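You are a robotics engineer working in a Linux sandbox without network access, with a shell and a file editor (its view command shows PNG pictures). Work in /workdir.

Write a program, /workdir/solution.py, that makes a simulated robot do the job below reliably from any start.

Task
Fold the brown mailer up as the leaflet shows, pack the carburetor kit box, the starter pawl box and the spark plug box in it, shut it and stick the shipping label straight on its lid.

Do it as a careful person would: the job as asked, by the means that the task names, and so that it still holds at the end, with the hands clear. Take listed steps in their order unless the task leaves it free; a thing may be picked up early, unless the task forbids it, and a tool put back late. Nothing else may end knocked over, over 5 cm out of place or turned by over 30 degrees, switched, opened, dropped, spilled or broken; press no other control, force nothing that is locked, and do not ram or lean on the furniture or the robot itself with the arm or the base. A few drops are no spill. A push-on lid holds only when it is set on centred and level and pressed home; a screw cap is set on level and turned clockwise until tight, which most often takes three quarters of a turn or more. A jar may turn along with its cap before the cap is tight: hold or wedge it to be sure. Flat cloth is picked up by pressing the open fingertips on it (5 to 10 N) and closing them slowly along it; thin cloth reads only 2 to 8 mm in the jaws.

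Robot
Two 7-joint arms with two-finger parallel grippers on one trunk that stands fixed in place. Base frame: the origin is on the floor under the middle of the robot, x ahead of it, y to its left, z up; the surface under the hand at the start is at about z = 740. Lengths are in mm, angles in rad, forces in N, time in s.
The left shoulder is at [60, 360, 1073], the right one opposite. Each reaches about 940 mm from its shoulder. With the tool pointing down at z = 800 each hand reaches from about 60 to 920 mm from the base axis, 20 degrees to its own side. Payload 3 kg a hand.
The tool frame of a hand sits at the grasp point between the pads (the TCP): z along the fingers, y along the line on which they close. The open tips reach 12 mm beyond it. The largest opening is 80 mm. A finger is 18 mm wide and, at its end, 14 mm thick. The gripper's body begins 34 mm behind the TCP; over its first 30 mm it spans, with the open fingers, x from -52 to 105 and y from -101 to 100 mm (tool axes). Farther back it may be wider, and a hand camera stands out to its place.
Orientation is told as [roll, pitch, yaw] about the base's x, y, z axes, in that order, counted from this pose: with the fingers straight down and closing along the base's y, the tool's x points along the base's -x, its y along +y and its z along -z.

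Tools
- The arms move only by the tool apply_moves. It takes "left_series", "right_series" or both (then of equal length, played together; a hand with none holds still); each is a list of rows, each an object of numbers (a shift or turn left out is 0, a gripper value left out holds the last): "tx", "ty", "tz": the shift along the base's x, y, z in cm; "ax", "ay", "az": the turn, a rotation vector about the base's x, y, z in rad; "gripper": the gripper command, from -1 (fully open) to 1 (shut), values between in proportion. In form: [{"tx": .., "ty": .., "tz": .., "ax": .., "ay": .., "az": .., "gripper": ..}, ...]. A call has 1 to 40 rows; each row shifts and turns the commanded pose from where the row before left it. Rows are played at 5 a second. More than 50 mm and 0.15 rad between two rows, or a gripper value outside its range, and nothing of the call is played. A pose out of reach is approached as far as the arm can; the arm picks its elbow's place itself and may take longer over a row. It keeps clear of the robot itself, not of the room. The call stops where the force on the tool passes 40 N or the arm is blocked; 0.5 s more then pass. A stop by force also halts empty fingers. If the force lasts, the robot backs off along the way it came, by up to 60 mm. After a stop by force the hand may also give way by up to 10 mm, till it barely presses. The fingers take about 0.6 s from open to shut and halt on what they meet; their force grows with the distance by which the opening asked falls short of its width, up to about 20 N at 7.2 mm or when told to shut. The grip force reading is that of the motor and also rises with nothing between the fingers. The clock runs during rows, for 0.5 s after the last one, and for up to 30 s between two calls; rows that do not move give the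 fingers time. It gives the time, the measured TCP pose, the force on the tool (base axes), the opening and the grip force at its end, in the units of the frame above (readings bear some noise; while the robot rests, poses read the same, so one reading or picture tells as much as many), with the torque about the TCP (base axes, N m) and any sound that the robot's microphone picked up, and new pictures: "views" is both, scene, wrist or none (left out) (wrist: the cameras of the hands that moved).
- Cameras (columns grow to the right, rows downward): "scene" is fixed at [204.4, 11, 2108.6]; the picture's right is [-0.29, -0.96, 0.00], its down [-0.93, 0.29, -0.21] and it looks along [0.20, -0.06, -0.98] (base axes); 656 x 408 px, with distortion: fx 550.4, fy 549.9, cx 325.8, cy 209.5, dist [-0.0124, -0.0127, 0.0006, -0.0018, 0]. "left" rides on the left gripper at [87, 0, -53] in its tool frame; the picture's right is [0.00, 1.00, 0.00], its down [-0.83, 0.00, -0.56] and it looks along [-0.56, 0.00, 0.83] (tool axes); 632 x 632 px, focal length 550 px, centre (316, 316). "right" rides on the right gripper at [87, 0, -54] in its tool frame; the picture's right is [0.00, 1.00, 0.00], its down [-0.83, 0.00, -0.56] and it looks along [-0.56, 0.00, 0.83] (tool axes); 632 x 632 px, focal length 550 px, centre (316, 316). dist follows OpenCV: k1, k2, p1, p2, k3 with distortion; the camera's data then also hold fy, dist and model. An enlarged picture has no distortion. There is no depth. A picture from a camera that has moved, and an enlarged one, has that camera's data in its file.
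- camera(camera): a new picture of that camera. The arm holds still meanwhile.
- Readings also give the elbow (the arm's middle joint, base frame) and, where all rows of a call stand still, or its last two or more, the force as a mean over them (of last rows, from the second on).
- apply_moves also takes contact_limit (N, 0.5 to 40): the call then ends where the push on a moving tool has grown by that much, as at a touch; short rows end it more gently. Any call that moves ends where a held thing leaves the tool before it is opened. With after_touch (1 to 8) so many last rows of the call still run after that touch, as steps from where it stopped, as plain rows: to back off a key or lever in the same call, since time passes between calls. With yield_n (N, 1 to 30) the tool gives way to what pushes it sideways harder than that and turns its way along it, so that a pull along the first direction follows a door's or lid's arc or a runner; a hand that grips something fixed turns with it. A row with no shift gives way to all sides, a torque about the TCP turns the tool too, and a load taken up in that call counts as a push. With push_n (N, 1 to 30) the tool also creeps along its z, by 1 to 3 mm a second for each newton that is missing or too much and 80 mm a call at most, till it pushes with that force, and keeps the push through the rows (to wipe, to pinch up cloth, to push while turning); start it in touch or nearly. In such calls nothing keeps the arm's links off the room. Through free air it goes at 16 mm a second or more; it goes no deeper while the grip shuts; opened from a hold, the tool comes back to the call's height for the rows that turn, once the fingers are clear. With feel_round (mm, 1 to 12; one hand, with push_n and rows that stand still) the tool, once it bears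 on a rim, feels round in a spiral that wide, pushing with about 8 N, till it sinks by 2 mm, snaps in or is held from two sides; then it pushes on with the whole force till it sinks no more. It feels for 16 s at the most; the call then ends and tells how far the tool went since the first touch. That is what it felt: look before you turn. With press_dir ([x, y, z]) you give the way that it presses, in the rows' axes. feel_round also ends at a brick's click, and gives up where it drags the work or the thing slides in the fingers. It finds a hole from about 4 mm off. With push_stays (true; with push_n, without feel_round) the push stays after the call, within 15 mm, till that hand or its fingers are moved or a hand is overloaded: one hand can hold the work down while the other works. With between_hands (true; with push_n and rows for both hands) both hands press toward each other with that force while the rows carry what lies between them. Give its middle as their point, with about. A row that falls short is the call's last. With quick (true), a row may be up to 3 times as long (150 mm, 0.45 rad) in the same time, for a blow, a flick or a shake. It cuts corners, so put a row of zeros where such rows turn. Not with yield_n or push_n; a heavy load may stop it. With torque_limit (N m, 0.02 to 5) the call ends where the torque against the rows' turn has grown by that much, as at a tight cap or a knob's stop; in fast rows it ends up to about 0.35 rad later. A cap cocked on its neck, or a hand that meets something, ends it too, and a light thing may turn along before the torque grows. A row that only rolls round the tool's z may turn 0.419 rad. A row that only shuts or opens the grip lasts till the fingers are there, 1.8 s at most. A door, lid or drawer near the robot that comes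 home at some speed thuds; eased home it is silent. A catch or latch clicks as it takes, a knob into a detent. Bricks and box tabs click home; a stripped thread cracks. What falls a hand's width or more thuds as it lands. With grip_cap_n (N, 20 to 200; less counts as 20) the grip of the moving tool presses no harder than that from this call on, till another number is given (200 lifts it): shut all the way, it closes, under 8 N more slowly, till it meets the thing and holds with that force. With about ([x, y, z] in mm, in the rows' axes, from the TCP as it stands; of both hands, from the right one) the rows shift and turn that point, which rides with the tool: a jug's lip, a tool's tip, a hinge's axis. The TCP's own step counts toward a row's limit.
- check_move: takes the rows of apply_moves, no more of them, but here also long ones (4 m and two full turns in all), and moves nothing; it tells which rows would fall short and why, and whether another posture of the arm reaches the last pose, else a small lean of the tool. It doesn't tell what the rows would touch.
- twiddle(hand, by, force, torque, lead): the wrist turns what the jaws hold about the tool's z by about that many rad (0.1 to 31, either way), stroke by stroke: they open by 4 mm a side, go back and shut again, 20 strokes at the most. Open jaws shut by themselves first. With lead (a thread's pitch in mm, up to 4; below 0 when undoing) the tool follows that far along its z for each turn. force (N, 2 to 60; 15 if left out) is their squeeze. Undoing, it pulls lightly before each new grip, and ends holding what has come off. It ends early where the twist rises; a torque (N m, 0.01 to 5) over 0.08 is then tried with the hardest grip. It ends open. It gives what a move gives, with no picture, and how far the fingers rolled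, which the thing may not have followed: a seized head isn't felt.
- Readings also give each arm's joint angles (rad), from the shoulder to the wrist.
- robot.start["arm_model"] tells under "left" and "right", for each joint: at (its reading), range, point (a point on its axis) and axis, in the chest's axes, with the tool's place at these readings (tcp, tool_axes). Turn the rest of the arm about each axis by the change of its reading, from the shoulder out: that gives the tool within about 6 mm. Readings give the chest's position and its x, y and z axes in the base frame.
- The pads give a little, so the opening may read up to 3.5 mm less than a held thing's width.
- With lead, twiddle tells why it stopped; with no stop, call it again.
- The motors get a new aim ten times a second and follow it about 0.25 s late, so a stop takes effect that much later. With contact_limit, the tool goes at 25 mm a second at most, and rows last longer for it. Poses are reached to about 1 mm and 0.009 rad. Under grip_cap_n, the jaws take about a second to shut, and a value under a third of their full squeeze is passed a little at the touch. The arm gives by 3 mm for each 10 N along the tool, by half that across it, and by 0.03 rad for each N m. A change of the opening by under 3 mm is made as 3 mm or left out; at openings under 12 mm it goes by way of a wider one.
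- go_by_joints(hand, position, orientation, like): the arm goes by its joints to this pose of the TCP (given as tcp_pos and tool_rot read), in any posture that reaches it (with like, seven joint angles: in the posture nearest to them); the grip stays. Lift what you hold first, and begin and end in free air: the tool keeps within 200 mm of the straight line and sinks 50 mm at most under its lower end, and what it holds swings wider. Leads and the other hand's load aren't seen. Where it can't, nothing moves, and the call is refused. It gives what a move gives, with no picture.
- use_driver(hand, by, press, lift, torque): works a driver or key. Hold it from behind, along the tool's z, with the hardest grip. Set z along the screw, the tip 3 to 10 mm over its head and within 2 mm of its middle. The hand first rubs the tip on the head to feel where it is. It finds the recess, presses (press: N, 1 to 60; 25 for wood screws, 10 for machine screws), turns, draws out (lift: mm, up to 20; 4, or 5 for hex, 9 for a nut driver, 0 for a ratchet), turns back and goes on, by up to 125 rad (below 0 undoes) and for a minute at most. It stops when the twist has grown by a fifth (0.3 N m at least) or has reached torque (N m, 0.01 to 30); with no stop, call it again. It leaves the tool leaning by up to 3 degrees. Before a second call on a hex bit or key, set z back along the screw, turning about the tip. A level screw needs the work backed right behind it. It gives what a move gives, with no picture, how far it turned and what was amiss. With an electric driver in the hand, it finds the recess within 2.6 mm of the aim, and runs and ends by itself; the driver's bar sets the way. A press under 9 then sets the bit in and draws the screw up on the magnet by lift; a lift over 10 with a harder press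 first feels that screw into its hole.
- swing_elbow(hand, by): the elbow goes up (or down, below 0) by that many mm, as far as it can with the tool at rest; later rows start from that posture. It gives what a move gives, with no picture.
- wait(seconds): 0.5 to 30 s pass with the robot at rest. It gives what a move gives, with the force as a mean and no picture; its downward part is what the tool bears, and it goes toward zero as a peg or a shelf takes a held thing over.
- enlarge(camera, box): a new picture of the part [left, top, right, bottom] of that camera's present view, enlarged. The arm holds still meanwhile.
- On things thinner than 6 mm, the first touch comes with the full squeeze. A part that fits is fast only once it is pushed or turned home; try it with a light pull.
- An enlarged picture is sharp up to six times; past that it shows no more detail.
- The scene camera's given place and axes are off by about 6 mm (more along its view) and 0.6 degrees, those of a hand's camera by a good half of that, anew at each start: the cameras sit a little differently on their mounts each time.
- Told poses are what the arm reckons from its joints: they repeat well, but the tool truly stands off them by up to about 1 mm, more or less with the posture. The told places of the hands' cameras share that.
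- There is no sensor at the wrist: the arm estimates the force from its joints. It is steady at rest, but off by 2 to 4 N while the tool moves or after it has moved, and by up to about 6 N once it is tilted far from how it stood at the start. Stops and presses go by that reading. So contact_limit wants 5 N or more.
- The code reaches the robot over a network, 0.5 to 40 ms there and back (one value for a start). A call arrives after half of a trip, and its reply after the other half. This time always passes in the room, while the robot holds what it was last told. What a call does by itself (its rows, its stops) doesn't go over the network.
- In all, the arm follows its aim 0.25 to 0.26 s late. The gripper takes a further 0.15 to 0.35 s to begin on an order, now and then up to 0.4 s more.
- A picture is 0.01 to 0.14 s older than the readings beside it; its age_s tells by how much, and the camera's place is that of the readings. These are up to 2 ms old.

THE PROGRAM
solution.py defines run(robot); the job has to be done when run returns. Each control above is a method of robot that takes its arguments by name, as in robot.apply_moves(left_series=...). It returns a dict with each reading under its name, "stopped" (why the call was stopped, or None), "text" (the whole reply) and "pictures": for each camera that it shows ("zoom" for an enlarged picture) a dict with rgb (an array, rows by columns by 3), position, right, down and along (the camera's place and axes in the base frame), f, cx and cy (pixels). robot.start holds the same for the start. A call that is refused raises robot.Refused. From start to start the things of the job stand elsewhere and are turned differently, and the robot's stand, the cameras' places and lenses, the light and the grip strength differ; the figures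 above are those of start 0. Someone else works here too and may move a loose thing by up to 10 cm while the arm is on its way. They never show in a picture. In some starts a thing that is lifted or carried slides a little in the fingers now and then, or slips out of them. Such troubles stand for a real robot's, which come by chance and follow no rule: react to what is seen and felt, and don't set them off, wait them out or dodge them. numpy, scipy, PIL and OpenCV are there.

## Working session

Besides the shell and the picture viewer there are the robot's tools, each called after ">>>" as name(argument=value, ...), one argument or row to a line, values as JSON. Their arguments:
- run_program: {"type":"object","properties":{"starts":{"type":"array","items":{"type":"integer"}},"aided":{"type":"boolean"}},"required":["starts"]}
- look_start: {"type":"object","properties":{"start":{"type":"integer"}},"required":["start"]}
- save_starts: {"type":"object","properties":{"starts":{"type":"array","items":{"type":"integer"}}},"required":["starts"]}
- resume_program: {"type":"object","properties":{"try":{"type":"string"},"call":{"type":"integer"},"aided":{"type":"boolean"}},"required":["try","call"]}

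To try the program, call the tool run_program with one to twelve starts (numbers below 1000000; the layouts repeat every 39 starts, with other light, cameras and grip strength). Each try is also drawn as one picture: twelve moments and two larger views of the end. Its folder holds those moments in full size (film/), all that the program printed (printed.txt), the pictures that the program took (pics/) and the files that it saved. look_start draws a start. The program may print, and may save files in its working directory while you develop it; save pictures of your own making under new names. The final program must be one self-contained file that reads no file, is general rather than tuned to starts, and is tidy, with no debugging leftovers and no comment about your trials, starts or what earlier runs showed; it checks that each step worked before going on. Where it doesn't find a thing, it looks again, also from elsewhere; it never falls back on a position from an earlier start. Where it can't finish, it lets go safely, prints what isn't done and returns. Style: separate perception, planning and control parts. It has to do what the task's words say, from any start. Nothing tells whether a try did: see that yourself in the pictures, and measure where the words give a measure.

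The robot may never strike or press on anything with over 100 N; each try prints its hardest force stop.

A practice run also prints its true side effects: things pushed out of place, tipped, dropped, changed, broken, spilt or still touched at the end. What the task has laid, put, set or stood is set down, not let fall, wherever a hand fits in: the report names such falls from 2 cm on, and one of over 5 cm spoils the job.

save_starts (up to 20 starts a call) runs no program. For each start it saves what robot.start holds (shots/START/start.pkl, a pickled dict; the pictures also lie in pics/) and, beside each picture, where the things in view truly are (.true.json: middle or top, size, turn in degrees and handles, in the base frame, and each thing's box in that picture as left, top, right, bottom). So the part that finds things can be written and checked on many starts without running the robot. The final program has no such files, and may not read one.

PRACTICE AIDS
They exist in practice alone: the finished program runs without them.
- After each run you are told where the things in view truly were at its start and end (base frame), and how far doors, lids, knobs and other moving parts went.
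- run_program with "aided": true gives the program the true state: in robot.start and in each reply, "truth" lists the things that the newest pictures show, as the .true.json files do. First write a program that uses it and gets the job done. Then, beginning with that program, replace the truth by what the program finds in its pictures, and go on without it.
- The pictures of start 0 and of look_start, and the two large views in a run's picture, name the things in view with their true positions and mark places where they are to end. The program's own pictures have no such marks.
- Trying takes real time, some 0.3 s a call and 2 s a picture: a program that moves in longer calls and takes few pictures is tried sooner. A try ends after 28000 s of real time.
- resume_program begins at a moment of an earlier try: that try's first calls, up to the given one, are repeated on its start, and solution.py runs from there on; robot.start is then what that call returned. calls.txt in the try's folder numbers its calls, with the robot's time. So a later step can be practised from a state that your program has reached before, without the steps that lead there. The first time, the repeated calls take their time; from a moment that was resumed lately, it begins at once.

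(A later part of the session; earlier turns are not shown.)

```bash
cd /workdir; cat src/20_perception.py; cat src/25_things.py
```

```text
# ======================================================================================
# Perception
# ======================================================================================

CARD_WARMTH = 0.44                       # log(red / blue) of the card, over that of the grey table


def robot_spheres(arms):
    """Spheres (x, y, z, radius) that cover both arms."""
    spheres = []
    for hand in HANDS:
        pose = arms.pose(hand)
        tool = [(0, side * (pose.width / 2 + out), z, radius) for side in (-1, 1)
                for out, z, radius in ((7, 6, 14), (7, -8, 15), (12, -24, 19))]
        tool += [(0, y, z, 29) for y in range(-88, 89, 22) for z in (-52, -85)]
        tool += [(x, 0, -70, 28) for x in (-36, 45, 90)] + [(0, 0, z, 54) for z in range(-135, -270, -40)]
        spheres += [(*pose.p + pose.axes @ sphere[:3], sphere[3]) for sphere in tool]
        joints = arms.kinematics[hand].forward(arms.joints(hand))[2]
        links = [joints[0] - 330 * Z, joints[0], joints[3], joints[4], pose.drawn_back(215).p]
        for start, end in zip(links, links[1:]):
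            spheres += [(*point, 95) for point in np.linspace(start, end, 7)]
    return np.array(spheres)


class View:
    """A picture with its camera. `mount` holds the axes in which the camera's error is constant."""

    def __init__(self, camera, picture, mount, spheres):
        self.camera, self.mount = camera, mount
        self.told = (np.array(picture["position"]),
                     np.array([picture["right"], picture["down"], picture["along"]]))
        self.position, self.axes = self.told
        self.focal = vec(picture["f"], picture.get("fy", picture["f"]))
        self.centre = vec(picture["cx"], picture["cy"]) - 0.5
        self.distortion = picture.get("dist")
        self.tone = np.log(cv2.GaussianBlur(picture["rgb"].astype(np.float32), (0, 0), 0.7) + 4)
        self.clear = np.ones(self.tone.shape[:2], np.float32)
        depths = self.depth(spheres[:, :3])
        for pixel, depth, radius in zip(self.project(spheres[:, :3]), depths, spheres[:, 3]):
            if depth > 1.2 * radius and abs(pixel).max() < 4000:
                size = radius * self.focal[0] / np.sqrt(depth ** 2 - radius ** 2)
                cv2.circle(self.clear, tuple(map(int, pixel)), int(size), 0, -1)

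    def correct(self, error):
        """Shift the camera by error[:3] and turn it by error[3:]."""
        turn = Rotation.from_rotvec(self.mount @ np.radians(error[3:])).as_matrix()
        self.position, self.axes = self.told[0] + self.mount @ error[:3], self.told[1] @ turn.T

    def depth(self, points):
        return (points - self.position) @ self.axes[2]

    def project(self, points):
        local = (points - self.position) @ self.axes.T
        plane = local[..., :2] / np.maximum(local[..., 2:], 1)
        if self.distortion is not None:
            k1, k2, p1, p2, k3 = self.distortion
            square = np.minimum((plane ** 2).sum(-1, keepdims=True), 2)
            plane = (plane * (1 + square * (k1 + square * (k2 + square * k3)))
                     + 2 * plane * (plane @ (p2, p1))[..., None] + square * (p2, p1))
        return self.centre + self.focal * plane

    def ground(self, pixels, height):
        """Where the rays through the pixels meet a level plane."""
        rays = np.insert((pixels - self.centre) / self.focal, 2, 1, -1) @ self.axes
        return self.position + rays * (height - self.position[2]) / np.minimum(rays[..., 2:], -1e-3)

    @staticmethod
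    def sample(image, pixels):
        return cv2.remap(image, pixels.astype(np.float32), None, cv2.INTER_LINEAR)

    def from_above(self, image, xs, ys, height=TABLE):
        """The image as a map of a level plane; rows go along x and columns along y."""
        return self.sample(image, self.project(np.stack(np.broadcast_arrays(xs[:, None], ys, height), -1)))

    def card(self):
        """1 where the picture has the card's colour; 0 for grey things and for stronger colours."""
        warmth = (self.tone[..., 0] - self.tone[..., 2]) / CARD_WARMTH
        return np.clip(np.minimum(warmth, 2 * (2.4 - warmth)), 0, 1)


def table_tone(view):
    """The log colour of the table in this view: the least warm of the large bright areas."""
    xs, ys = np.arange(330, 800, 5.0), np.arange(-540, 540, 5.0)
    tones = view.from_above(view.tone, xs, ys)[view.from_above(view.clear, xs, ys) > 0.9]
    tones = tones[tones[:, 1] > 4.4]
    if len(tones) < 100:
        return vec(5.15, 5.1, 5.03)
    warmth = tones[:, 0] - tones[:, 2]
    return np.median(tones[abs(warmth - np.percentile(warmth, 10)) < 0.15], 0)


def best_match(evidence, template, xs, ys, yaws):
    """The (x, y, yaw, score) at which weighted polygons lie best on a map of evidence."""
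    cell = xs[1] - xs[0]
    half = int(max(np.linalg.norm(outline, axis=1).max() for outline, _ in template) / cell) + 1
    padded = cv2.copyMakeBorder(evidence, half, half, half, half, cv2.BORDER_CONSTANT, value=0)
    matches = []
    for yaw in yaws:
        kernel = np.zeros((2 * half + 1, 2 * half + 1), np.float32)
        for outline, weight in template:
            corners = Frame((0, 0), yaw).outline(outline)[:, ::-1] / cell + half
            cv2.fillConvexPoly(kernel, np.round(corners * 16).astype(np.int32), weight, shift=4)
        _, score, _, (column, row) = cv2.minMaxLoc(cv2.matchTemplate(padded, kernel, cv2.TM_CCORR))
        matches.append((xs[row], ys[column], yaw, score / abs(kernel).sum()))
    return max(matches, key=lambda match: match[3])


def merged_map(views, images, xs, ys, height=TABLE):
    """The mean from above of one image per view, over the views in which each spot is in sight."""
    total = sum(view.from_above(image * view.clear, xs, ys, height) for view, image in zip(views, images))
    return total / np.maximum(sum(view.from_above(view.clear, xs, ys, height) for view in views), 1)


def find_blank(views):
    """The flat blank, wherever it lies, to within a few mm; None if it is not in sight."""
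    xs, ys = np.arange(100, 1000, 5.0), np.arange(-560, 560, 5.0)
    evidence = merged_map(views, [2 * view.card - 1 for view in views], xs, ys)
    centre = vec(0, 60)
    template = [((panel.outline - centre) * 1.1, -0.5) for panel in PANELS.values()]
    template += [(panel.outline - centre, 1) for panel in PANELS.values()]
    yaw = best_match(evidence, template, xs, ys, range(-180, 180, 8))[2]
    x, y, yaw, score = best_match(evidence, template, xs, ys, range(yaw - 6, yaw + 7, 2))
    return Mailer.flat(*Frame((x, y), yaw).point(*-centre)[:2], yaw) if score > 0.35 else None


def find_table_edge(views):
    """The x of the table's front edge: the farthest straight step that the cameras agree on."""
    xs, ys = np.arange(205, 520, 2.0), np.arange(-560, 560, 4.0)
    lengths = {}
    for view in views:
        usable = view.from_above(view.clear * (view.card < 0.5), xs, ys) > 0.9
        tone = view.from_above(view.tone, xs, ys)
        steps = np.clip(tone[3:] - tone[:-3], -0.08, 0.08) * (usable[3:] & usable[:-3])[..., None]
        strength = np.maximum(np.linalg.norm(cv2.blur(steps, (15, 1)), axis=2) - 0.03, 0).sum(1)
        lengths.setdefault(view.camera, []).append(cv2.dilate(strength[:, None], np.ones((3, 1)))[:, 0])
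    support = np.sum([np.sqrt(np.max(found, 0)) for found in lengths.values()], 0)
    last = np.flatnonzero(support > 0.7 * support.max())[-1]
    first = max(last - 6, 0)
    return float(xs[first + np.argmax(support[first:last + 1])] + 4)


def outline_samples():
    """Points along the outline of every panel: the panel's index, the point, and the edge's way."""
    samples = []
    for index, panel in enumerate(PANELS.values()):
        for start, end in zip(panel.outline, np.roll(panel.outline, -1, 0)):
            count = int(np.linalg.norm(end - start) / 8)
            samples += [(index, start + (end - start) * (k + 0.5) / count, unit(end - start))
                        for k in range(count)]
    return [np.array(column) for column in zip(*samples)]


EDGE_PANEL, EDGE_POINT, EDGE_WAY = outline_samples()


def edge_points(mailer):
    """The outline samples in the base frame, with their edges' ways and their panels' normals."""
    turns, shifts = (np.array(part)[EDGE_PANEL] for part in zip(*mailer.placements().values()))
    return (np.einsum("nij,nj->ni", turns[..., :2], EDGE_POINT) + shifts,
            np.einsum("nij,nj->ni", turns[..., :2], EDGE_WAY), turns[..., 2])


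def draw_mailer(view, mailer, shrink=1):
    mask = np.zeros(view.clear[::shrink, ::shrink].shape, np.float32)
    for polygon in mailer.polygons().values():
        if view.depth(polygon).min() > 10:
            cv2.fillConvexPoly(mask, np.round(view.project(polygon) * 16 / shrink).astype(np.int32), 1, shift=4)
    return mask


class Matches(NamedTuple):
    """Outline samples, and where a view shows their edges."""

    index: np.ndarray
    face: np.ndarray
    pixel: np.ndarray
    across: np.ndarray
    expected: int


def match_outline(view, mailer, reach):
    """Look for the mailer's silhouette within `reach` mm of where it is expected."""
    points, ways, normals = edge_points(mailer)
    pixels = view.project(points)
    scale = view.focal[0] / np.maximum(view.depth(points), 1)[:, None]
    along = view.project(points + ways) - pixels
    across = along[:, ::-1] * (1, -1) / (np.linalg.norm(along, axis=1, keepdims=True) + 1e-9) * scale
    sides = view.sample(draw_mailer(view, mailer), pixels[:, None] + across[:, None] * [[-4], [4]])
    outward = sides[:, 0] - sides[:, 1]
    across *= np.sign(outward)[:, None]
    face = np.sign(((view.project(points + normals) - pixels) * across).sum(1)) * CARD / 2
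    pixels = view.project(points + normals * face[:, None])

    offsets = np.arange(-reach - 2, reach + 2.1, 0.5)
    lines = pixels[:, None] + across[:, None] * offsets[:, None]
    in_sight = ((abs(outward) > 0.9) & (view.sample(view.clear, lines).min(1) > 0.9)
                & (scale[:, 0] > 0.6) & (scale[:, 0] < 12))
    profile = np.mean([view.sample(view.card, lines + along[:, None] * shift) for shift in (-2, 0, 2)], 0)
    drop = cv2.filter2D(profile, -1, vec(1, 1, 1, 1, 0, -1, -1, -1, -1)[None] / 4)
    best = 4 + np.argmax((drop * (1 - 0.4 * (offsets / reach) ** 2))[:, 4:-4], 1)
    before, peak, after = (drop[np.arange(len(best)), best + step] for step in (-1, 0, 1))
    offset = offsets[best] + np.clip(0.25 * (after - before) / np.maximum(2 * peak - before - after, 1e-3), -0.5, 0.5)
    index = np.flatnonzero(in_sight & (peak > 0.35))
    return Matches(index, face[index], (pixels + across * offset[:, None])[index],
                   (across / scale ** 2)[index], int(in_sight.sum()))


CAMERA_SPREAD = {"scene": vec(6, 6, 9, 0.6, 0.6, 0.6),
                 "left": vec(3.5, 3.5, 3.5, 0.4, 0.4, 0.4),
                 "right": vec(3.5, 3.5, 3.5, 0.4, 0.4, 0.4)}


def fit_outline(views, mailer, spread, camera_errors=None, reaches=(9, 5, 3)):
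    """Move the mailer, and the creases named in `spread`, till its outline lies on the pictures.

    With `camera_errors` given, the errors of those cameras are fitted too, in place.
    Returns the mailer and the share of the expected outline that was found.
    """
    creases, cameras = list(spread), list(camera_errors or ())
    sigma = np.concatenate([(8, 8, 4), list(spread.values()), *(CAMERA_SPREAD[name] for name in cameras)])
    prior = np.concatenate([mailer[:3], [mailer.folds[name] for name in creases], np.zeros(6 * len(cameras))])

    def unpack(values):
        for name, error in zip(cameras, values[3 + len(creases):].reshape(-1, 6)):
            camera_errors[name] = error
        for view in views:
            if view.camera in cameras:
                view.correct(camera_errors[view.camera])
        return Mailer(*values[:3], mailer.folds).folded(dict(zip(creases, values[3:])))

    def misses(values):
        points, _, normals = edge_points(unpack(values))
        return np.concatenate([
            ((view.project(points[m.index] + normals[m.index] * m.face[:, None]) - m.pixel) * m.across).sum(1)
            for view, m in zip(views, matches)])

    values = prior.copy()
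    for reach in reaches:
        matches = [match_outline(view, unpack(values), reach) for view in views]
        miss = misses(values)
        jacobian = np.array([(misses(values + step) - miss) / 0.01 for step in np.diag(sigma * 0.01)]).T
        change = np.zeros(len(values))
        for tolerance in (reach, reach / 2, reach / 4, reach / 4):
            weight = 0.3 / (1 + ((miss + jacobian @ change) / tolerance) ** 2) ** 2
            change = np.linalg.solve((jacobian.T * weight) @ jacobian + np.eye(len(values)),
                                     (prior - values) / sigma - (jacobian.T * weight) @ miss)
        values = values + change * sigma
    found = np.sum(abs(misses(values)) < 2)
    return unpack(values), found / max(sum(m.expected for m in matches), 30)


def box_pixels(view, name):
    """Where the picture has the colour of the named box."""
    red, green, blue = np.moveaxis(view.tone, -1, 0)
    match = {"carburetor kit box": (red - green < -0.2) & (green - blue < -0.28) & (blue > -1.5),
             "starter pawl box": (red - green > 0.4) & (red - 2 * green + blue > 0.3) & (red > -1.5),
             "spark plug box": (green - blue > 0.55) & (2 * green - red - blue > 0.42) & (red > -1.2)}[name]
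    return cv2.morphologyEx(match.astype(np.uint8), cv2.MORPH_CLOSE, np.ones((3, 3)))


def fit_box(view, contour, name, floor):
    """The box whose outline best fits a contour, on whichever face it lies, and the misfit in mm."""
    compass = np.array([(cos(angle), sin(angle)) for angle in range(0, 360, 12)]).T
    extents = (contour @ compass).max(0) + 0.5
    (x, y), sides, yaw = cv2.minAreaRect(view.ground(contour, floor + 12)[:, :2].astype(np.float32))
    scale = view.focal[0] / view.depth(vec(x, y, floor))
    length, width, height = BOX_SIZES[name]
    fits = []
    for size, unlikely in (((length, width, height), 0), ((length, height, width), 0.7),
                           ((width, height, length), 0.7)):
        fit = least_squares(
            lambda place: ((view.project(Box(*place, size, floor).corners) @ compass).max(0) - extents) / scale,
            (x, y, yaw + 90 * (sides[1] > sides[0])), loss="soft_l1", max_nfev=12)
        fits.append((Box(*fit.x, size, floor), abs(fit.fun).mean() + unlikely))
    return min(fits, key=lambda fit: fit[1])


def find_box(views, name, edge, floor=TABLE, tolerance=1.5):
    """The named box from the view that shows it best; None if no view shows it well."""
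    sightings = []
    for view in views:
        for contour in cv2.findContours(box_pixels(view, name), cv2.RETR_EXTERNAL, cv2.CHAIN_APPROX_SIMPLE)[0]:
            contour = cv2.convexHull(contour)[:, 0].astype(float)
            on_table = view.ground(contour, floor + 12)[:, :2].astype(np.float32)
            x, y = on_table.mean(0)
            if 700 < cv2.contourArea(on_table) < 9000 and edge < x < edge + 620 and abs(y) < 600:
                box, misfit = fit_box(view, contour, name, floor)
                pixel = view.depth(box.corners[0]) / view.focal[0]
                hidden = view.sample(view.clear, view.project(box.corners)[None]).min() < 0.9
                if misfit < tolerance + pixel and not (hidden and box.size != BOX_SIZES[name]):
                    sightings.append((misfit + pixel / 2 + 2 * hidden, box))
    return min(sightings, key=lambda sighting: sighting[0])[1] if sightings else None


def box_in_mailer(views, name, mailer):
    """Whether a view shows the box's colour within the mailer's walls."""
    for view in views:
        rows, columns = np.nonzero(box_pixels(view, name) * view.clear)
        u, v, _ = mailer.frame.local(view.ground(np.c_[columns, rows], TABLE + 20)).T
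        pixel = view.depth(mailer.frame.origin) / view.focal[0]
        if np.sum((abs(u) < 90) & (abs(v) < 58)) * pixel ** 2 > 400:
            return True
    return False


def label_rim(inset):
    """A template that is 1 just inside the label's edge and -1 just outside."""
    return [(LABEL + np.sign(LABEL) * grow, weight) for grow, weight in ((inset, -1), (0, 1), (-inset, 0))]


def refine_label(views, images, guess, reach, turn):
    """The label near a guess, in images where it is lighter than what is around it; or None."""
    frame, score = guess, 0
    for cell, span, yaws in ((2.0, reach, np.arange(-turn, turn + 1, 3)), (0.7, 4, np.arange(-2.5, 2.6, 0.5))):
        xs, ys = (np.arange(middle - span - 72, middle + span + 72, cell) for middle in frame.origin[:2])
        evidence = merged_map(views, images, xs, ys, guess.origin[2])
        x, y, yaw, score = best_match(evidence, label_rim(2 * cell + 1.5), xs, ys, frame.yaw + yaws)
        frame = Frame((x, y), yaw, height=guess.origin[2])
    return frame if score > 0.2 else None


def lightness(view):
    return np.clip(view.tone[..., 1] / 0.4, -1.5, 1.5)


def find_label(views):
    """The label on its dark feeder; its frame's v points from the free end to the feeder."""
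    xs, ys = np.arange(280, 1000, 4.0), np.arange(-680, 100, 4.0)
    images = [lightness(view) for view in views]
    evidence = merged_map(views, images, xs, ys, FEEDER_TOP)
    x, y, yaw, score = best_match(evidence, [(FEEDER, -1), (LABEL, 1)], xs, ys, range(-180, 180, 8))
    if score < 0.55:
        return None
    return refine_label(views, images, Frame((x, y), yaw, height=FEEDER_TOP), 15, 15)
```

```bash
cd /workdir; cat src/30_planning.py
```

```text
# ======================================================================================
# Planning
# ======================================================================================

TABLE_FRAME = Frame((0, 0), -90)         # the mailer is worked on with its front toward the robot
FREE_DEPTH = 465                         # the blank keeps to this much of the table
LEAFLET_DEPTH = 522                      # the leaflet stands behind this much of it
MIDDLE = vec(0, 60)                      # the flat blank's centre of weight
FOOTPRINT_CELL = 4.0


def rest_pose(hand):
    return TABLE_FRAME.of(hand).pose(390, 510, 230, 90, width=80)


def viewing_pose(hand, target, turn, height=260):
    """A pose within easy reach from which the hand's camera sees the table round a point."""
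    ahead = 0.67 * (height + 66) - 100
    pose = Frame(target, -90).of(hand).pose(20 + ahead * sin(turn), -ahead * cos(turn), height, turn, width=80)
    outward = np.clip(-SIDE[hand] * pose.p[1], -40, 440)
    return pose._replace(p=vec(np.clip(pose.p[0], 420 + max(outward - 200, 0) / 3, 700),
                               -SIDE[hand] * outward, pose.p[2]))


def standby_pose(hand, mailer, width):
    """Beside the mailer and above the feeder, with the camera on the mailer."""
    outward = 250 - SIDE[hand] * mailer.y
    x = max(mailer.x, 60 + np.sqrt(max(430 ** 2 - (340 - outward) ** 2, 0)))
    return TABLE_FRAME.of(hand).pose(outward, x, 175, 90, (6, 0), width)


def leanest(hand, pose_at, lean):
    """The pose for the greatest lean, up to the given one, that the arm can reach."""
    while lean > 0 and slack(hand, pose_at(lean)) < 14:
        lean = max(0, lean - 1)
    return pose_at(lean)


# ---- sliding the flat blank


def footprint_map():
    """The distance from the flat blank's outline, negative inside, on a grid round its middle."""
    mask = np.zeros((200, 200), np.uint8)
    for panel in PANELS.values():
        cv2.fillConvexPoly(mask, np.round((panel.outline - MIDDLE) / FOOTPRINT_CELL + 100).astype(np.int32), 1)
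    outside, inside = (cv2.distanceTransform(image, cv2.DIST_L2, 5) for image in (1 - mask, mask))
    return (outside - inside).T * FOOTPRINT_CELL


FOOTPRINT = footprint_map()
BLANK_HULL = cv2.convexHull(np.concatenate([panel.outline for panel in PANELS.values()])
                            .astype(np.float32))[:, 0] - MIDDLE


def place_of(mailer):
    """A place of the blank is the x and y of its middle, and its yaw."""
    return vec(*mailer.frame.point(*MIDDLE)[:2], mailer.yaw)


def blank_at(place):
    return Mailer.flat(*Frame(place, place[2]).point(*-MIDDLE)[:2], wrap(place[2], -90))


def carried(places, points):
    """Points given from the blank's middle, in the base frame for each place."""
    c, s = cos(places[..., 2:]), sin(places[..., 2:])
    u, v = points.T
    return places[..., :1] + c * u - s * v, places[..., 1:2] + s * u + c * v


def footprint_distance(u, v):
    return FOOTPRINT[tuple(np.clip(axis / FOOTPRINT_CELL + 100.5, 0, 199).astype(int) for axis in (u, v))]


def clearance(places, outline):
    """The gap between the flat blank at each place and a small outline on the table."""
    points = np.concatenate([np.linspace(start, end, 4, endpoint=False)
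                             for start, end in zip(outline, np.roll(outline, -1, 0))])
    c, s = cos(places[..., 2:]), sin(places[..., 2:])
    x, y = points[:, 0] - places[..., :1], points[:, 1] - places[..., 1:2]
    return footprint_distance(c * x + s * y, c * y - s * x).min(-1)


def polygon_distance(x, y, outline):
    """A lower bound of the distance of points from a convex outline; negative inside."""
    gaps = []
    for start, end in zip(outline, np.roll(outline, -1, 0)):
        normal = unit((end - start)[::-1] * (1, -1))
        normal *= np.sign(normal @ (start - outline.mean(0)))
        gaps.append((x - start[0]) * normal[0] + (y - start[1]) * normal[1])
    return np.max(gaps, 0)


def panel_depth(points):
    """How far points, given from the blank's middle, lie within their panels."""
    return -np.min([polygon_distance(*(points + MIDDLE).T, panel.outline) for panel in PANELS.values()], 0)


def outline_gap(one, other):
    """A lower bound of the gap between two convex outlines; negative where they overlap."""
    def rim(outline):
        return np.linspace(outline, np.roll(outline, -1, 0), 8, endpoint=False).reshape(-1, 2).T

    return min(polygon_distance(*rim(one), other).min(), polygon_distance(*rim(other), one).min())


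class WorkPlaces(NamedTuple):
    """The mailer's x and y for the front wall, for the back wall, for the sides, and from the packing on."""

    front: tuple
    back: tuple
    sides: tuple
    packing: tuple

    @property
    def swept(self):
        stops = [place_of(Mailer.flat(*place, -90)) for place in self[:3]]
        return np.r_[np.linspace(*stops[:2], 3), np.linspace(*stops[1:], 6)]

    def gap(self, box):
        """How far a box is from where the mailer will go, and from the room that the left hand needs."""
        room = (Frame(self.back, -90).outline(rectangle(-225, 0, 255, 305)),
                Frame(self.packing, -90).outline(rectangle(-215, 215, -110, 260)))
        return min(clearance(self.swept, box.outline).min(), *(outline_gap(box.outline, area) for area in room))


def plan_work_places(edge, feeder, present_y):
    """The front wall has to overhang the table, and the right hand needs room beside the feeder."""
    back = np.clip(430, edge + 70, edge + 100)
    least_y = max(np.clip(present_y, -50, 0), np.interp(back, (430, 520), (-50, 60)))
    packing_y = np.interp(edge, (370, 450), (-40, 40))
    options = []
    for y, farther, aside in itertools.product(np.arange(least_y, least_y + 240, 20), range(0, 161, 20), (0, 30, 60)):
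        x = back + farther
        cramped = 360 - np.hypot(x - 145, 234 - abs(y + aside))
        places = WorkPlaces((edge + 100, y), (back, y), (x, y + aside),
                            (min(x, max(edge + 70, 440)), np.clip(packing_y, y + aside - 110, y + aside)))
        options.append((y + aside + farther / 3 + 10 * max(cramped, 0) + 10 * max(x - 520, 0), places))
    for _, places in sorted(options):
        room = [Frame(places.sides, -90).outline(area)
                for area in (rectangle(0, 326, -110, 150), rectangle(0, 405, -22, 22))]
        if min(clearance(places.swept, feeder).min(), *(outline_gap(area, feeder) for area in room)) > 14:
            return places
    raise Failed("there is no room to work beside the label feeder")


def boxes_in_the_way(paths, work, boxes):
    """For each box and each path, whether it would be run into, there or later on."""
    return np.array([(clearance(paths, box.outline).min(-1) < 14) | (work.gap(box) < 22) for box in boxes])


def plan_slide(start, work, edge, feeder, boxes):
    """Places that take the blank to the table's edge, round the feeder and round most boxes."""
    goal = place_of(Mailer.flat(*work.front, -90))
    shortest = wrap(goal[2] - start[2])
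    turns = [shortest] + [shortest - 360 * np.sign(shortest)] * int(abs(shortest) > 110)
    shares = [(0, 1), (0, 0), (1, 1), (0, 0.5), (0.5, 1), (0.5, 0.5)]
    stations = [(start[:2] + goal[:2]) / 2, start[:2],
                *itertools.product(np.arange(edge + 60, edge + 320, 25), np.arange(-240, 280, 25))]
    corners = np.array([[start, (*station, start[2] + turn * early), (*station, start[2] + turn * late),
                         (*goal[:2], start[2] + turn)]
                        for turn in turns for early, late in shares for station in stations])

    def sampled(corners, counts):
        return np.concatenate([np.linspace(corners[..., leg, :], corners[..., leg + 1, :], count + 1, axis=-2)[..., 1:, :]
                               for leg, count in enumerate(counts)], -2)

    paths = sampled(corners, (8, 4 + int(max(map(abs, turns)) / 14), 8))
    reach, present = carried(paths, BLANK_HULL)[0], carried(start, BLANK_HULL)[0]
    trespass = np.max([min(16, clearance(start, feeder) - 2) - clearance(paths, feeder),
                       reach.max(-1) - max(edge + FREE_DEPTH, present.max() + 3),
                       min(180, present.min() - 3) - reach.min(-1),
                       min(edge + 50, start[0] - 3) - paths[..., 0]], 0).max(-1)
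    legs = np.linalg.norm(np.diff(corners, axis=1) * (1, 1, 2.5), axis=2)
    best = np.argmin(legs.sum(1) + 100 * np.maximum(trespass, 0) + 300 * boxes_in_the_way(paths, work, boxes).sum(0))
    return np.r_[[start], sampled(corners[best], np.ceil(legs[best] / 12).astype(int))]


@functools.cache
def stroke_grasps():
    """Pairs of points well within panels of the blank, each with the way from its first to its second."""
    grasps = [(vec(u, v) + np.outer((-half, half), (cos(angle), sin(angle))), angle)
              for u, v, half, angle in itertools.product(range(-60, 61, 15), range(-60, 61, 15), (115, 130),
                                                         range(0, 360, 15))]
    depths = panel_depth(np.concatenate([points for points, _ in grasps])).reshape(-1, 2).min(1)
    return list(itertools.compress(grasps, depths > 19))


def plan_stroke(path, edge, feeder):
    """Two points of the blank to press on, and for how many places of the path they serve."""
    best = (-1, -np.inf, None)
    for points, angle in stroke_grasps():
        skew = wrap(path[:, 2] + angle + 90)
        x, y = carried(path, points)
        hand = np.array([(0, -100), (0, -50), (0, 0), (0, 50), (0, 100), (55, 0), (105, 0)])
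        right = carried(np.c_[x[:, 1], y[:, 1], skew - 90], hand)
        fits = ((abs(skew) < 46) & (x.min(1) > max(edge + 18, 300)) & (x.max(1) < min(edge + 400, 790))
                & (y[:, 0] > -130) & (y[:, 1] < 130) & (polygon_distance(*right, feeder).min(1) > 34))
        count = int(np.argmin(np.r_[fits, False]))
        merit = -np.linalg.norm(points.mean(0)) - abs(skew[:max(count, 1)]).max()
        if (count, merit) > best[:2]:
            best = (count, merit, (points, angle))
    return best[0], best[2]


def pressing_poses(place, grasp, height):
    """Both hands on their points of the blank."""
    points, angle = grasp
    yaw = wrap(place[2] + angle, -90)
    return {hand: Frame((x, y), yaw).of(hand).pose(0, 0, height, 90)
            for hand, x, y in zip(HANDS, *carried(place, points))}


# ---- the small boxes


def plan_parking(box, others, path, work, edge):
    """The nearest free spot for a box, out of the way; None if there is none."""
    spots = [box._replace(x=x, y=y) for x in np.arange(edge + 70, min(edge + 390, 790), 20)
             for y in np.arange(160, 561, 20) if np.hypot(x - 60, y - 360) > 380]
    for spot in sorted(spots, key=lambda spot: np.hypot(spot.x - box.x, spot.y - box.y)):
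        if (all(outline_gap(spot.outline, other.outline) > 40 for other in others)
                and min(clearance(path, spot.outline).min(), work.gap(spot)) > 38):
            return spot
    return None


def box_grasp(hand, box, above, opening):
    """The fingers round the top of a box, `above` higher and `opening` wider than it."""
    shoulder = vec(60, -360 * SIDE[hand], box.floor)
    facing = bearing(box.x - shoulder[0], box.y - shoulder[1]) + 15 * SIDE[hand]
    frame = Frame((box.x, box.y), wrap(box.yaw, facing, 180) - 90, height=box.floor)
    inward = unit(frame.local(shoulder)[:2])
    height, width = box.size[2] - 10, box.size[1] + opening
    return leanest(hand, lambda upright: frame.pose(0, 0, height, 0, inward * (20 - upright), width), 20) + above * Z


def overreach(box, edge):
    """How far the hand round a box would reach into the leaflet's place."""
    return box.x + 102 * abs(sin(box.yaw)) + 20 * abs(cos(box.yaw)) - edge - LEAFLET_DEPTH


def plan_drawing(box, outlines, edge):
    """Where to draw a box so that the hand gets round it."""
    nearer = overreach(box, edge) + 20
    spots = [box._replace(x=box.x - nearer, y=box.y + nearer * aside) for aside in (0, 0.6, -0.6, 1.3, -1.3)]
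    return max(spots, key=lambda spot: min(30, *(outline_gap(spot.outline, outline) for outline in outlines)))


def box_lookout(hand, box, edge):
    return box_grasp(hand, box._replace(yaw=0) if overreach(box, edge) > 0 else box, 125, 16)


def round_the_lid(hand, mailer, start, end):
    """The way from one pose to another that keeps to the side of the open mailer."""
    beside = -SIDE[hand] * max(265 - SIDE[hand] * mailer.y, *(-SIDE[hand] * pose.p[1] for pose in (start, end)))
    if max(start.p[0], end.p[0]) < mailer.x + 30:
        return [end]
    return [pose._replace(p=vec(max(pose.p[0], 440), beside, pose.p[2])) for pose in (start, end)] + [end]


# where the boxes go: across the mailer, lean of the hand, height of the fingertips
PACKING = {"carburetor kit box": (-40, 12, 16.5),
           "starter pawl box": (44, -12, 15.5),
           "spark plug box": (4, 0, 25.5)}


def packing_pose(frame, name, above, width):
    u, lean, height = PACKING[name]
    return frame.pose(u, 4, height + above, 0, (lean, 0), width)


# ---- the front and back walls; `end` is -1 for the front one and 1 for the back one


def behind(frame, end, distance, height, lean, up=0, width=14):
    """Fingers side by side outside a wall, their leading edge (`up` from the tips) at a place."""
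    return frame.pose(0, end * distance, height, 180, (0, end * lean), width, (-9 * end, 0, TIP - up))


def under_front_wall(frame, angle):
    """The free edge of the front wall rides on the sides of the fingers."""
    return behind(frame, -1, WALL_CREASE + 64.1 * cos(angle), 64.1 * sin(angle), np.interp(angle, (0, 18), (28, 33)),
                  np.interp(angle, (0, 52), (13, 9)))


def on_wall(frame, end, angle):
    """The fingertips push on the outside of a wall."""
    lean = np.interp(angle, (55, 120), (35, 44)) if end < 0 else np.interp(angle, (125, 145), (40, 38))
    off = CARD / 2 + max(0, 18 * sin(lean + angle - 180))
    return behind(frame, end, WALL_CREASE + 56 * cos(angle) + off * sin(angle),
                  CARD / 2 + 56 * sin(angle) - off * cos(angle), lean)


def wall_pinch(frame, width, roll=0, height=36):
    """The fingers round the front wall; `roll` tips the mailer about its side crease under this hand."""
    return frame.pose(SIDE_CREASE - 33 * cos(roll) + height * sin(roll), -WALL_CREASE - height * sin(5),
                      33 * sin(roll) + height * cos(roll), 90, (17 + roll, -5), width)


def tipping_blank(frame, pinch, angle):
    """The right hand's pinch with the blank tipped onto its far right corner."""
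    pivot, turn = frame.point(142, 219), rotation(frame.way(-0.55, 0.83), angle)
    return Pose.from_axes("right", pivot + turn @ (pinch.p - pivot), turn @ pinch.axes, pinch.width)


def scoop(frame, u, height):
    """The outer pad of the open left hand, slanted like a shovel, beside the tuck flap."""
    return frame.pose(u, 277, height, 180, (38, 0), 80, (0, 40, TIP))


def scoop_swing(frame, angle):
    """The pad carries the tuck flap round the back crease, and gets behind it on the way."""
    radius = np.interp(angle, (10, 55, 75, 105), (211, 213, 204, 199))
    u = np.interp(angle, (55, 80), (82, 62))
    sideways = np.interp(angle, (11, 25, 60, 90), (38, 48, 48, 25))
    return leanest("left", lambda away: frame.pose(
        u, WALL_CREASE + radius * cos(angle), CARD / 2 + radius * sin(angle), 180, (sideways, away), 80,
        (-9, 40, TIP - np.interp(angle, (11, 25, 60, 90), (28, 25, 25, 12)))), np.interp(angle, (25, 60), (0, 32)))


def behind_flap(frame, angle):
    return leanest("left", lambda lean: behind(frame, 1, WALL_CREASE + 212 * cos(angle), 212 * sin(angle), lean), 35)


def way_behind_lid(frame, folds):
    """Down behind the half-raised lid to the foot of the back wall."""
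    wall, lid = folds["back wall"], folds["back wall"] + folds["lid"]
    hinge = vec(WALL_CREASE + WALL * cos(wall), WALL * sin(wall))
    up, out = vec(cos(lid), sin(lid)), vec(sin(lid), -cos(lid))
    gap = np.interp(lid, (38, 52), (85, 55))
    foot = (30 - hinge[1] + gap * up[0]) / up[1]
    return [leanest("left", lambda lean: behind(frame, 1, *hinge + along * up + away * out, lean), 35)
            for along, away in ((152, 62), (97, 60), (foot, gap))]


# ---- the ears


def on_ear(frame, end, wall, angle, gap=0):
    """A finger on the outside of an ear, for the angles of its wall and of the ear itself."""
    up, inward = vec(0, end * cos(wall), sin(wall)), vec(0, -end * sin(wall), cos(wall))
    along, outside = cos(angle) * X + sin(angle) * inward, sin(angle) * X - cos(angle) * inward
    touch = (vec(EAR_CREASE, end * WALL_CREASE, CARD / 2) + (34 - 38 * cos(wall) * sin(angle)) * up
             + np.interp(angle, (90, 130), (41, 47)) * along + (CARD / 2 + gap) * outside)
    if end < 0:
        turn = np.interp(angle, (60, 150), (0, -18))
        half = FINGER * abs(sin(angle - turn)) + 9 * abs(cos(angle - turn))
        return frame.pose(*(touch + half * outside)[:2], 35, turn)
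    lean, swing = np.interp(angle, (0, 30, 60, 100, 150), (30, 19, 11, 9, 14)), np.clip(angle, 0, 90)
    return frame.pose(*(touch - (touch[2] - 35) * np.radians(lean) * along)[:2], 35, 90 - swing,
                      lean * vec(cos(swing), -sin(swing)), 80, (np.interp(angle, (85, 100), (0, -9)), -40, TIP))


def strip_holder(frame, height):
    return frame.pose(185, 0, height, 90, (18, 0), 80)


def on_ear_top(frame, wall, above=0):
    """A fingertip on the top edge of a folded back ear, for the angle of the back wall."""
    return frame.pose(96.5, WALL_CREASE + 60.3 * cos(wall) - 33 * sin(wall) - 2,
                      CARD / 2 + 60.3 * sin(wall) + 33 * cos(wall) + above, 0, (0, -8), 80, (0, 46.6, TIP))


# ---- the side walls


def under_strip(frame, u, height):
    return frame.pose(u, 0, height, 0, (20, 0), 36, (0, 18 + FINGER, TIP - 16))


def on_side(frame, outer, top, inner, radius, lean, width=None, sink=0):
    """The inner finger on the inner wall, `radius` from its crease, for the strip's three angles.

    Without a width, the other finger backs the outer wall.
    """
    def way(angle):
        return vec(cos(angle), sin(angle))

    slope = outer + top + inner
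    crease = vec(SIDE_CREASE, CARD / 2) + 65 * way(outer) + 6.5 * way(outer + top)
    if slope < 90 - lean:
        touch, face, up = crease + 61.8 * way(slope), FINGER, 61.8 - radius
    else:
        touch, face, up = crease + radius * way(slope) + CARD / 2 * way(slope - 90), FINGER * (slope < 180 - lean), 0
    if width is None:
        width = (101.9 + touch[1] * cos(outer) - touch[0]) / cos(lean)
    return frame.pose(touch[0], 0, touch[1] - sink, 0, (lean, 0), width, (0, width / 2 + face, TIP - up))


# arguments of on_side
SIDE_RAISING = ((35, 8, 7, 46, 20, 36), (45, 13, 12, 46, 20, 36))
SIDE_CREASING = ((60, 15, 15, 44, 18, 36), (80, 20, 15, 42, 12, 36), (60, 13, 12, 44, 18, 36),
                 (40, 9, 9, 46, 20, 36), (32, 6, 6, 46, 20, 36))
SIDE_OVER_EARS = ((60, 20, 15, 44, 20, 42), (75, 30, 15, 42, 22, 49), (85, 44, 14, 40, 24, 49),
                  (88, 57, 15, 40, 24, 49), (89.5, 64, 16, 40, 24))
SIDE_DOWN = ((89.5, 80, 16, 40, 24), (89.5, 90, 26, 40, 19), (89.5, 94, 38, 40, 13), (89.5, 95, 52, 40, 6),
             (89.5, 94, 65, 41, 0))


def round_side(frame, height, width):
    """The fingers round a doubled side wall."""
    return frame.pose(100.9 - max(width, 9.3) / 2, 0, height, width=width)


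# ---- the lid


def lid_hands(mailer):
    """The hand that works the lid, which must not be cramped, and the one that holds the rim."""
    return HANDS if np.hypot(mailer.x - 60, mailer.y - 360) > 490 else HANDS[::-1]


class Lid:
    """The lid's hinge, its way up from there, its inward normal and its flap's crease."""

    def __init__(self, wall, slope):
        self.wall, self.slope = wall, slope
        self.hinge = vec(0, WALL_CREASE + WALL * cos(wall), CARD / 2 + WALL * sin(wall))
        self.up, self.inward = vec(0, cos(slope), sin(slope)), vec(0, -sin(slope), cos(slope))
        self.crease = self.hinge + LID * self.up

    @classmethod
    def of(cls, mailer):
        return cls(mailer.folds["back wall"], mailer.folds["back wall"] + mailer.folds["lid"])

    def at(self, slope):
        return Lid(self.wall, slope)


def flap_pinch(frame, outward, lid, flap, radius, width):
    """The fingers round the tuck flap, `radius` from its crease, with the hand slanted `outward`."""
    way = vec(0, cos(lid.slope + flap), sin(lid.slope + flap))
    return frame.aimed(lid.crease + radius * way + 45 * X, -way * cos(outward) - X * sin(outward),
                       (0, -way[2], way[1]), width)


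def on_wing(frame, lid, angle, back=0):
    """A finger on the outside of a lid wing."""
    def ways(angle):
        return cos(angle) * X + sin(angle) * lid.inward, sin(angle) * X - cos(angle) * lid.inward

    (along, outside), (hand_along, hand_outside) = ways(angle), ways(np.clip(angle, 0, 90))
    lean = np.interp(angle, (0, 90, 150), (18, 28, 52))
    fingers = -cos(lean) * lid.up - sin(lean) * hand_along
    touch = (lid.hinge + WING_CREASE * X + 72 * lid.up + np.interp(angle, (90, 130), (41, 46)) * along
             + CARD / 2 * outside)
    return frame.aimed(touch - back * fingers, fingers, -hand_outside, 30,
                       (np.interp(angle, (85, 100), (0, -9)), -15, TIP))


def rim_holder(frame, height):
    return frame.pose(95.5, -5, height, 90, (22, 0), 60, (-9, 0, TIP))


def peg(frame, lid, flap, loose=0, back=0):
    """One fingertip on the tuck flap and one on the lid, which keeps the flap folded."""
    def pose(rake):
        spread = 180 - flap - rake
        way = vec(0, cos(lid.slope + flap), sin(lid.slope + flap))
        fingers = vec(0, cos(lid.slope + 180 - rake), sin(lid.slope + 180 - rake))
        width = 34 * sin(spread) + max(0, 34 * cos(spread)) * np.tan(np.radians(rake)) + 3.4 + loose
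        touch = lid.crease + 34 * way + CARD / 2 * vec(0, way[2], -way[1]) + 15 * X
        touch -= (back + max(0, -FINGER * np.tan(np.radians(90 - spread)))) * fingers
        return frame.aimed(touch, fingers, (0, fingers[2], -fingers[1]), width, (0, width / 2, TIP))

    best = np.interp(lid.slope, (55, 90, 120, 160), (0, 18, 33, 38))
    return leanest(frame.hand, lambda spare: pose(best - 15 + spare), 15)


def on_lid(frame, v, height, lean=0):
    """The back fingertip on the lid."""
    return frame.pose(15, v, height, 90, (0, -lean), 56, (0, -28, TIP))


# ---- the label


class Nip(NamedTuple):
    """How the right hand holds the label: its lean toward the free end, and its skew in the pads' plane."""

    lean: float
    skew: float

    def pose(self, frame, v, height, width=0):
        """The pose with the tip of the lower pad at a place in the label's frame."""
        up = vec(0, -sin(self.lean), cos(self.lean))
        return frame.aimed((0, v, height), -cos(self.skew) * up - sin(self.skew) * X, (0, -up[2], up[1]),
                           width, (0, width / 2, TIP))


def plan_nip(arm, label):
    """The way of holding the label that keeps the arm's joints well within their ranges."""
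    def merit(nip):
        joints = arm.posture(nip.pose(label, -40, -13), 45)
        raised = nip.pose(label, -20, 120)
        return (min(arm.ease(joints, nip.pose(label, -40, -13)), arm.ease(arm.reach(joints, raised), raised), 0.22)
                - abs(nip.lean - 45) / 200 - abs(nip.skew) / 250)

    return max((Nip(lean, skew) for lean in (45, 38) for skew in (0, -20, 20)), key=merit)


def label_lookout(frame):
    """The left camera beyond the hanging label, facing its printed side."""
    return frame.of("left").pose(110, 110, 150, 135, width=80)
```

```bash
cd /workdir; cat src/40_control.py; cat src/90_dev.py
```

```text
# ======================================================================================
# Control
# ======================================================================================

DOWNWARD = {"press_dir": [0, 0, -1]}


class Blocked(Failed):
    """A hand has run into something."""


class Arms:
    """Moves the hands through poses and keeps the newest readings."""

    def __init__(self, robot):
        self.robot = robot
        self.readings = dict(robot.start)
        chest = vec(*robot.start["chest position"])
        self.kinematics = {hand: Kinematics(robot.start["arm_model"][hand], hand, chest) for hand in HANDS}
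        self.aim = {hand: self.pose(hand) for hand in HANDS}
        self.trail = []                  # the rows played since a hand was last in free air

    def call(self, control, **arguments):
        reply = getattr(self.robot, control)(**arguments)
        self.readings.update(reply)
        return reply

    def pose(self, hand):
        axes = Rotation.from_euler("xyz", self.readings[f"{hand}_tool_rot"]).as_matrix() @ FINGERS_DOWN
        return Pose.from_axes(hand, self.readings[f"{hand}_tcp_pos"], axes, self.width(hand))

    def width(self, hand):
        return self.readings[f"{hand}_grip_width"]

    def force(self, hand):
        return vec(*self.readings[f"{hand}_wrist_force"])

    def joints(self, hand):
        return vec(*self.readings[f"{hand}_joint angles"])

    def wait(self, seconds):
        self.call("wait", seconds=seconds)

    def resume_from_measured(self, hand):
        self.aim[hand] = self.pose(hand).grip(self.aim[hand].width)

    def _rows(self, paths, step, turn):
        """The poses of each hand, row by row, beginning with the present ones."""
        rows = {hand: [self.aim[hand]] for hand in paths}
        for index in range(max(map(len, paths.values()))):
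            legs = {hand: (rows[hand][-1], path[min(index, len(path) - 1)]) for hand, path in paths.items()}
            count = max(1, *(int(np.ceil(share - 1e-6)) for start, end in legs.values() for share in (
                np.linalg.norm(end.p - start.p) / step,
                np.linalg.norm([end.yaw - start.yaw, *(end.lean - start.lean)]) / turn)))
            for hand, (start, end) in legs.items():
                rows[hand] += [start.toward(end, (row + 1) / count) for row in range(count)]
        return rows

    @staticmethod
    def _series(poses):
        return [dict(zip(("tx", "ty", "tz", "ax", "ay", "az", "gripper"), map(float, (
            *(end.p - start.p) / 10, *Rotation.from_matrix(end.axes @ start.axes.T).as_rotvec(),
            np.clip(1 - end.width / 40, -1, 1))))) for start, end in zip(poses, poses[1:])]

    def move(self, paths, step=40, turn=8, carrying=False, **options):
        """Play a list of poses for each given hand; returns whether `contact_limit` ended it early."""
        rows = self._rows(paths, step, turn)
        while min(map(len, rows.values())) > 1:
            played = {hand: poses[:41] for hand, poses in rows.items()}
            reply = self.call("apply_moves", **{f"{hand}_series": self._series(poses)
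                                                for hand, poses in played.items()}, **options)
            stop, short = reply["stopped"] or "", "out of reach" in reply["text"]
            row = re.search(r"row (\d+)", stop)
            done = int(row[1]) if row else 40
            self.trail = [] if "push_n" in options else [
                *self.trail, {hand: poses[:done] for hand, poses in played.items()}]
            for hand, poses in played.items():
                self.aim[hand] = poses[min(done, len(poses) - 1)]
                if stop or short or "push_n" in options:
                    self.resume_from_measured(hand)
            if "left the tool" in stop:
                if carrying:
                    raise Failed("the fingers have lost their hold")
                rows = self._rows({hand: poses[done:] for hand, poses in rows.items()}, step, turn)
            elif stop and "contact_limit" in options:
                return True
            elif stop or short and any(np.linalg.norm(self.aim[hand].p - played[hand][-1].p) > 12 for hand in rows):
                raise Blocked(stop or "a pose is out of reach")
            else:
                rows = {hand: poses[40:] for hand, poses in rows.items()}
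        return False

    def retrace(self):
        """Go back the way the hands came."""
        for rows in self.trail[::-1]:
            self.move({hand: poses[::-1] for hand, poses in rows.items()})

    def go(self, hand, *poses, **options):
        return self.move({hand: poses}, **options)

    def grip(self, hand, width, rows=4, **options):
        return self.go(hand, *[self.aim[hand].grip(width)] * rows, **options)

    def lift(self, hand, height):
        self.go(hand, self.aim[hand] + 12 * Z, self.aim[hand] + height * Z, step=30)
        self.resume_from_measured(hand)
        self.trail = []

    def bear(self, hand, force, *poses, **options):
        """Press straight down along the poses, or where the hand is."""
        self.go(hand, *poses or [self.aim[hand]] * 8, push_n=force, **DOWNWARD, **options)

    def hold_down(self, hand, force, rows=12):
        """Press straight down from close above, and keep pressing while the other hand works."""
        self.bear(hand, force, *[self.aim[hand]] * rows, push_stays=True)
        self.bear(hand, force, *[self.aim[hand] + self.force(hand) * vec(0.35, 0.35, 0)] * 4, push_stays=True)
        if self.force(hand)[2] < force / 2:
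            raise Failed(f"the {hand} hand finds nothing to press on")

    def _by_joints(self, hand, pose, joints):
        angles = Rotation.from_matrix(pose.axes @ FINGERS_DOWN).as_euler("xyz")
        try:
            reply = self.call("go_by_joints", hand=hand, position=pose.p.tolist(),
                              orientation=angles.tolist(), like=joints.tolist())
        except self.robot.Refused:
            return False
        self.aim[hand], self.trail = pose.grip(self.aim[hand].width), []
        if reply["stopped"]:
            self.resume_from_measured(hand)
            raise Failed(reply["stopped"])
        return True

    def unfold(self, hand, pose, swivel=45):
        """Go from any posture to a pose high in free air, with the elbow out."""
        joints = self.kinematics[hand].posture(pose, swivel)
        for share in (0.5, 1.0):
            if self._by_joints(hand, pose, joints):
                break
            self.go(hand, self.aim[hand].toward(pose, share))
        else:
            self._by_joints(hand, pose, joints)

    def travel(self, hand, *path, swivel=45, ready_for=None):
        """Go through free air along the poses, into a posture that suits the last one or `ready_for`."""
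        if abs(path[-1].width - self.aim[hand].width) > 0.5:
            self.grip(hand, path[-1].width, 1)
        poses = [self.aim[hand]]
        for end in path:
            start = poses[-1]
            count = int(max(6, np.linalg.norm(end.p - start.p) / 15, abs(end.yaw - start.yaw) / 6))
            poses += [start.toward(end, (index + 1) / count) for index in range(count)]
        arm = self.kinematics[hand]
        goal = arm.reach(arm.posture(ready_for or path[-1], swivel), path[-1])
        for pose, joints in arm.route(self.joints(hand), poses, goal):
            if not self._by_joints(hand, pose, joints):
                self.go(hand, pose.grip(self.aim[hand].width))


# ---- development shim
import pickle, base64, zlib, traceback, sys, time
np.set_printoptions(precision=1, suppress=True, linewidth=220)
def short(n): return n.replace('left ','L').replace('right ','R').replace(' wall','').replace('wall ','').replace('front ear','fe').replace('back ear','be').replace('lid wing','wg').replace(' flap','')
class Tap:
    def __init__(s, robot, n=0, T=None):
        s.r = robot; s.n = n; s.Refused = robot.Refused; s.start = dict(robot.start); s.T = T or {}; s.trace = []; s.log = open('log.txt', 'w'); s.note('start', robot.start)
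    def say(s, *a): print(f'#{s.n} {s.clock:.0f}s', *a, file=s.log, flush=True)
    def note(s, name, r, kw={}):
        s.clock = r.get('clock', getattr(s, '__dict__').get('clock', 0)); f = sys._getframe(2); L = []
        while f:
            if isinstance(f.f_locals.get('self'), Workplace): L.append(f'{f.f_code.co_name}:{f.f_lineno}')
            f = f.f_back
        now = {t['name'].replace('brown mailer ', ''): {**t, 'n': s.n} for t in r.get('truth') or []}; s.T.update(now)
        notes = [l[:120] for l in r.get('text', '').split('\n') if l.startswith('heard') or 'out of reach' in l] + ([f"STOP {r['stopped'][:150]}"] if r.get('stopped') else [])
        s.trace.append(dict(n=s.n, call=name, at=L, truth=now, notes=notes, hands=[h for h in HANDS if h + '_series' in kw or kw.get('hand') == h], **{k: v for k, v in r.items() if k.startswith(('left', 'right', 'clock'))}))
        if notes: s.say(L[:1], *notes)
        return r
    def __getattr__(s, name):
        def f(**kw):
            s.n += 1
            try: return s.note(name, getattr(s.r, name)(**kw), kw)
            except s.Refused as e: s.say('REFUSED', name, kw.get('hand'), np.array(kw.get('position', 0)), str(e)[:160]); raise
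        return f
def true_mailer(T, old=None):
    m = T['brown mailer']; folds = dict(old.folds) if old else dict.fromkeys(CREASES, 0.)
    folds.update({k: T[k]['now'] for k in CREASES if k in T})
    M = Mailer(*m['centre'][:2], m['yaw'], folds); new = [k for k in CREASES if k in T and T[k].get('n') == m.get('n')]
    def res(v):
        pl = Mailer(*v, folds).placements(); r = [v[0] - M.x, v[1] - M.y, v[2] - M.yaw]
        for k in new:
            R, t = pl[k]; a = np.array(T[k]['axis']); d = R[:, :2] @ PANELS[k].pivot + t - T[k]['pivot']; w = R[:, :2] @ PANELS[k].axis
            if PANELS[k].parent == 'base' or max(abs(f) for f in folds.values()) < 2:
                r += list(np.cross(a, w)[2:] * 100)
                mid = np.array(PANELS[k].pivot, float)
                if k.startswith(('left','right')): mid[1] = {'ont ear': -94, 'ack ear': 94, 'id wing': 184}.get(k[-7:], 0)
                r += [np.cross(R[:, :2] @ mid + t - T[k]['pivot'], w)[2]]
        return r
    return Mailer(*least_squares(res, M[:3]).x, folds)

def describe(m): return f'{m.x:.1f} {m.y:.1f} {m.yaw:.1f} ' + ' '.join(f'{short(k)}={v:.0f}' for k, v in m.folds.items() if abs(v) > 1.5)
class DevEyes(Eyes):
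    def _view(s, camera, picture):
        v = super()._view(camera, picture)
        v.raw = (camera, {**picture, 'rgb': cv2.imencode('.jpg', picture['rgb'][..., ::-1], [1, 97, cv2.IMWRITE_JPEG_SAMPLING_FACTOR, cv2.IMWRITE_JPEG_SAMPLING_FACTOR_444])[1]}, v.mount, robot_spheres(s.arms))
        s.shots.append((s.arms.robot.n, v.raw)); return v
real_track = track_mailer
def run(robot):
    global track_mailer
    now = robot.start if 'left_tcp_pos' in robot.start else robot.wait(seconds=0.5)
    state = min(STATES, key=lambda st: np.linalg.norm(vec(*st['tcp']) - now['left_tcp_pos']) + np.linalg.norm(vec(*st['tcp2']) - now['right_tcp_pos']) + abs(st['clock'] - now['clock']) / 10 * (st['clock'] > 0)) if now['clock'] > 1 else None
    tap = Tap(robot, *((state['n'] + (now is not robot.start), state['T']) if state else ()))
    if state: tap.start.update({**now, **state['start']})
    job = Job(tap); job.eyes = eyes = DevEyes(job.arms); eyes.shots = []; looks = []; states = []
    if state:
        job.mailer = Mailer(*state['mailer']); job.edge = state['edge']; job.label = Frame(*state['label'], height=FEEDER_TOP); job.places = state['places'] and WorkPlaces(*state['places'])
        job.boxes = {k: Box(*b) for k, b in state['boxes'].items()}; eyes.errors, eyes.tones = state['errors'], state['tones']
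        job.arms.aim = {h: Pose(*p) for h, p in state['aim'].items()}; eyes.take('scene')
    def track(views, expected, worked, *more):
        T = {k: t for k, t in tap.T.items() if t['n'] >= tap.n - len(views) + 1}
        true = true_mailer({'brown mailer': tap.T['brown mailer'], **T}, expected) if T else None
        seen = None if TRUTH == 2 else real_track(views, expected, worked, *more)
        looks.append(dict(n=tap.n, step=step, by=sys._getframe(1).f_code.co_name, views=[v.raw for v in views], expected=tuple(expected), worked=worked, true=true and tuple(true), listed=list(T), errors=dict(eyes.errors), tones=dict(eyes.tones)))
        if sys._getframe(1).f_code.co_name != 'confirm' or TRUTH < 2: tap.say('true' if true else 'seen', describe(true or seen) if true or seen else None, *(['| miss', vec(*seen[:3]) - true[:3], {short(k): round(seen.folds[k] - true.folds[k]) for k in CREASES if k in T and abs(seen.folds[k] - true.folds[k]) > 3}] if seen and true else ['| LOST'] if TRUTH < 2 and not seen else []))
        return true if TRUTH and true else seen
    track_mailer = track
    def wrapped(i, name, f):
        def g():
            nonlocal step
            step = i; tap.say(f'--- {i} {name}'); m = job
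            if i: states.append(dict(step=i, n=tap.n, clock=tap.clock, tcp=m.arms.readings['left_tcp_pos'], tcp2=m.arms.readings['right_tcp_pos'], T=dict(tap.T), start={k: tap.start[k] for k in ('arm_model', 'chest position')}, mailer=tuple(m.mailer), edge=m.edge, label=(m.label.origin, m.label.yaw), places=m.places and tuple(m.places), boxes={k: tuple(b) for k, b in m.boxes.items()}, errors=eyes.errors, tones=eyes.tones, aim={h: tuple(p) for h, p in m.arms.aim.items()}))
            try: f()
            except Failed as e: tap.say('FAILED', e); raise
        return g
    step = 0; steps = [st._replace(action=wrapped(i, st.name, st.action)) for i, st in enumerate(job.steps())][state['step'] if state else 0:UNTIL]
    try: print('undone', [st.name for st in carry_out(job, steps)][:1], f'{tap.clock:.0f}s')
    except Exception: print(traceback.format_exc()[-600:])
    pickle.dump(dict(trace=tap.trace, looks=looks, shots=eyes.shots, errors=eyes.errors, tones=eyes.tones, edge=job.edge), open('dump.pkl', 'wb')); pickle.dump(states, open('states.pkl', 'wb'))
```

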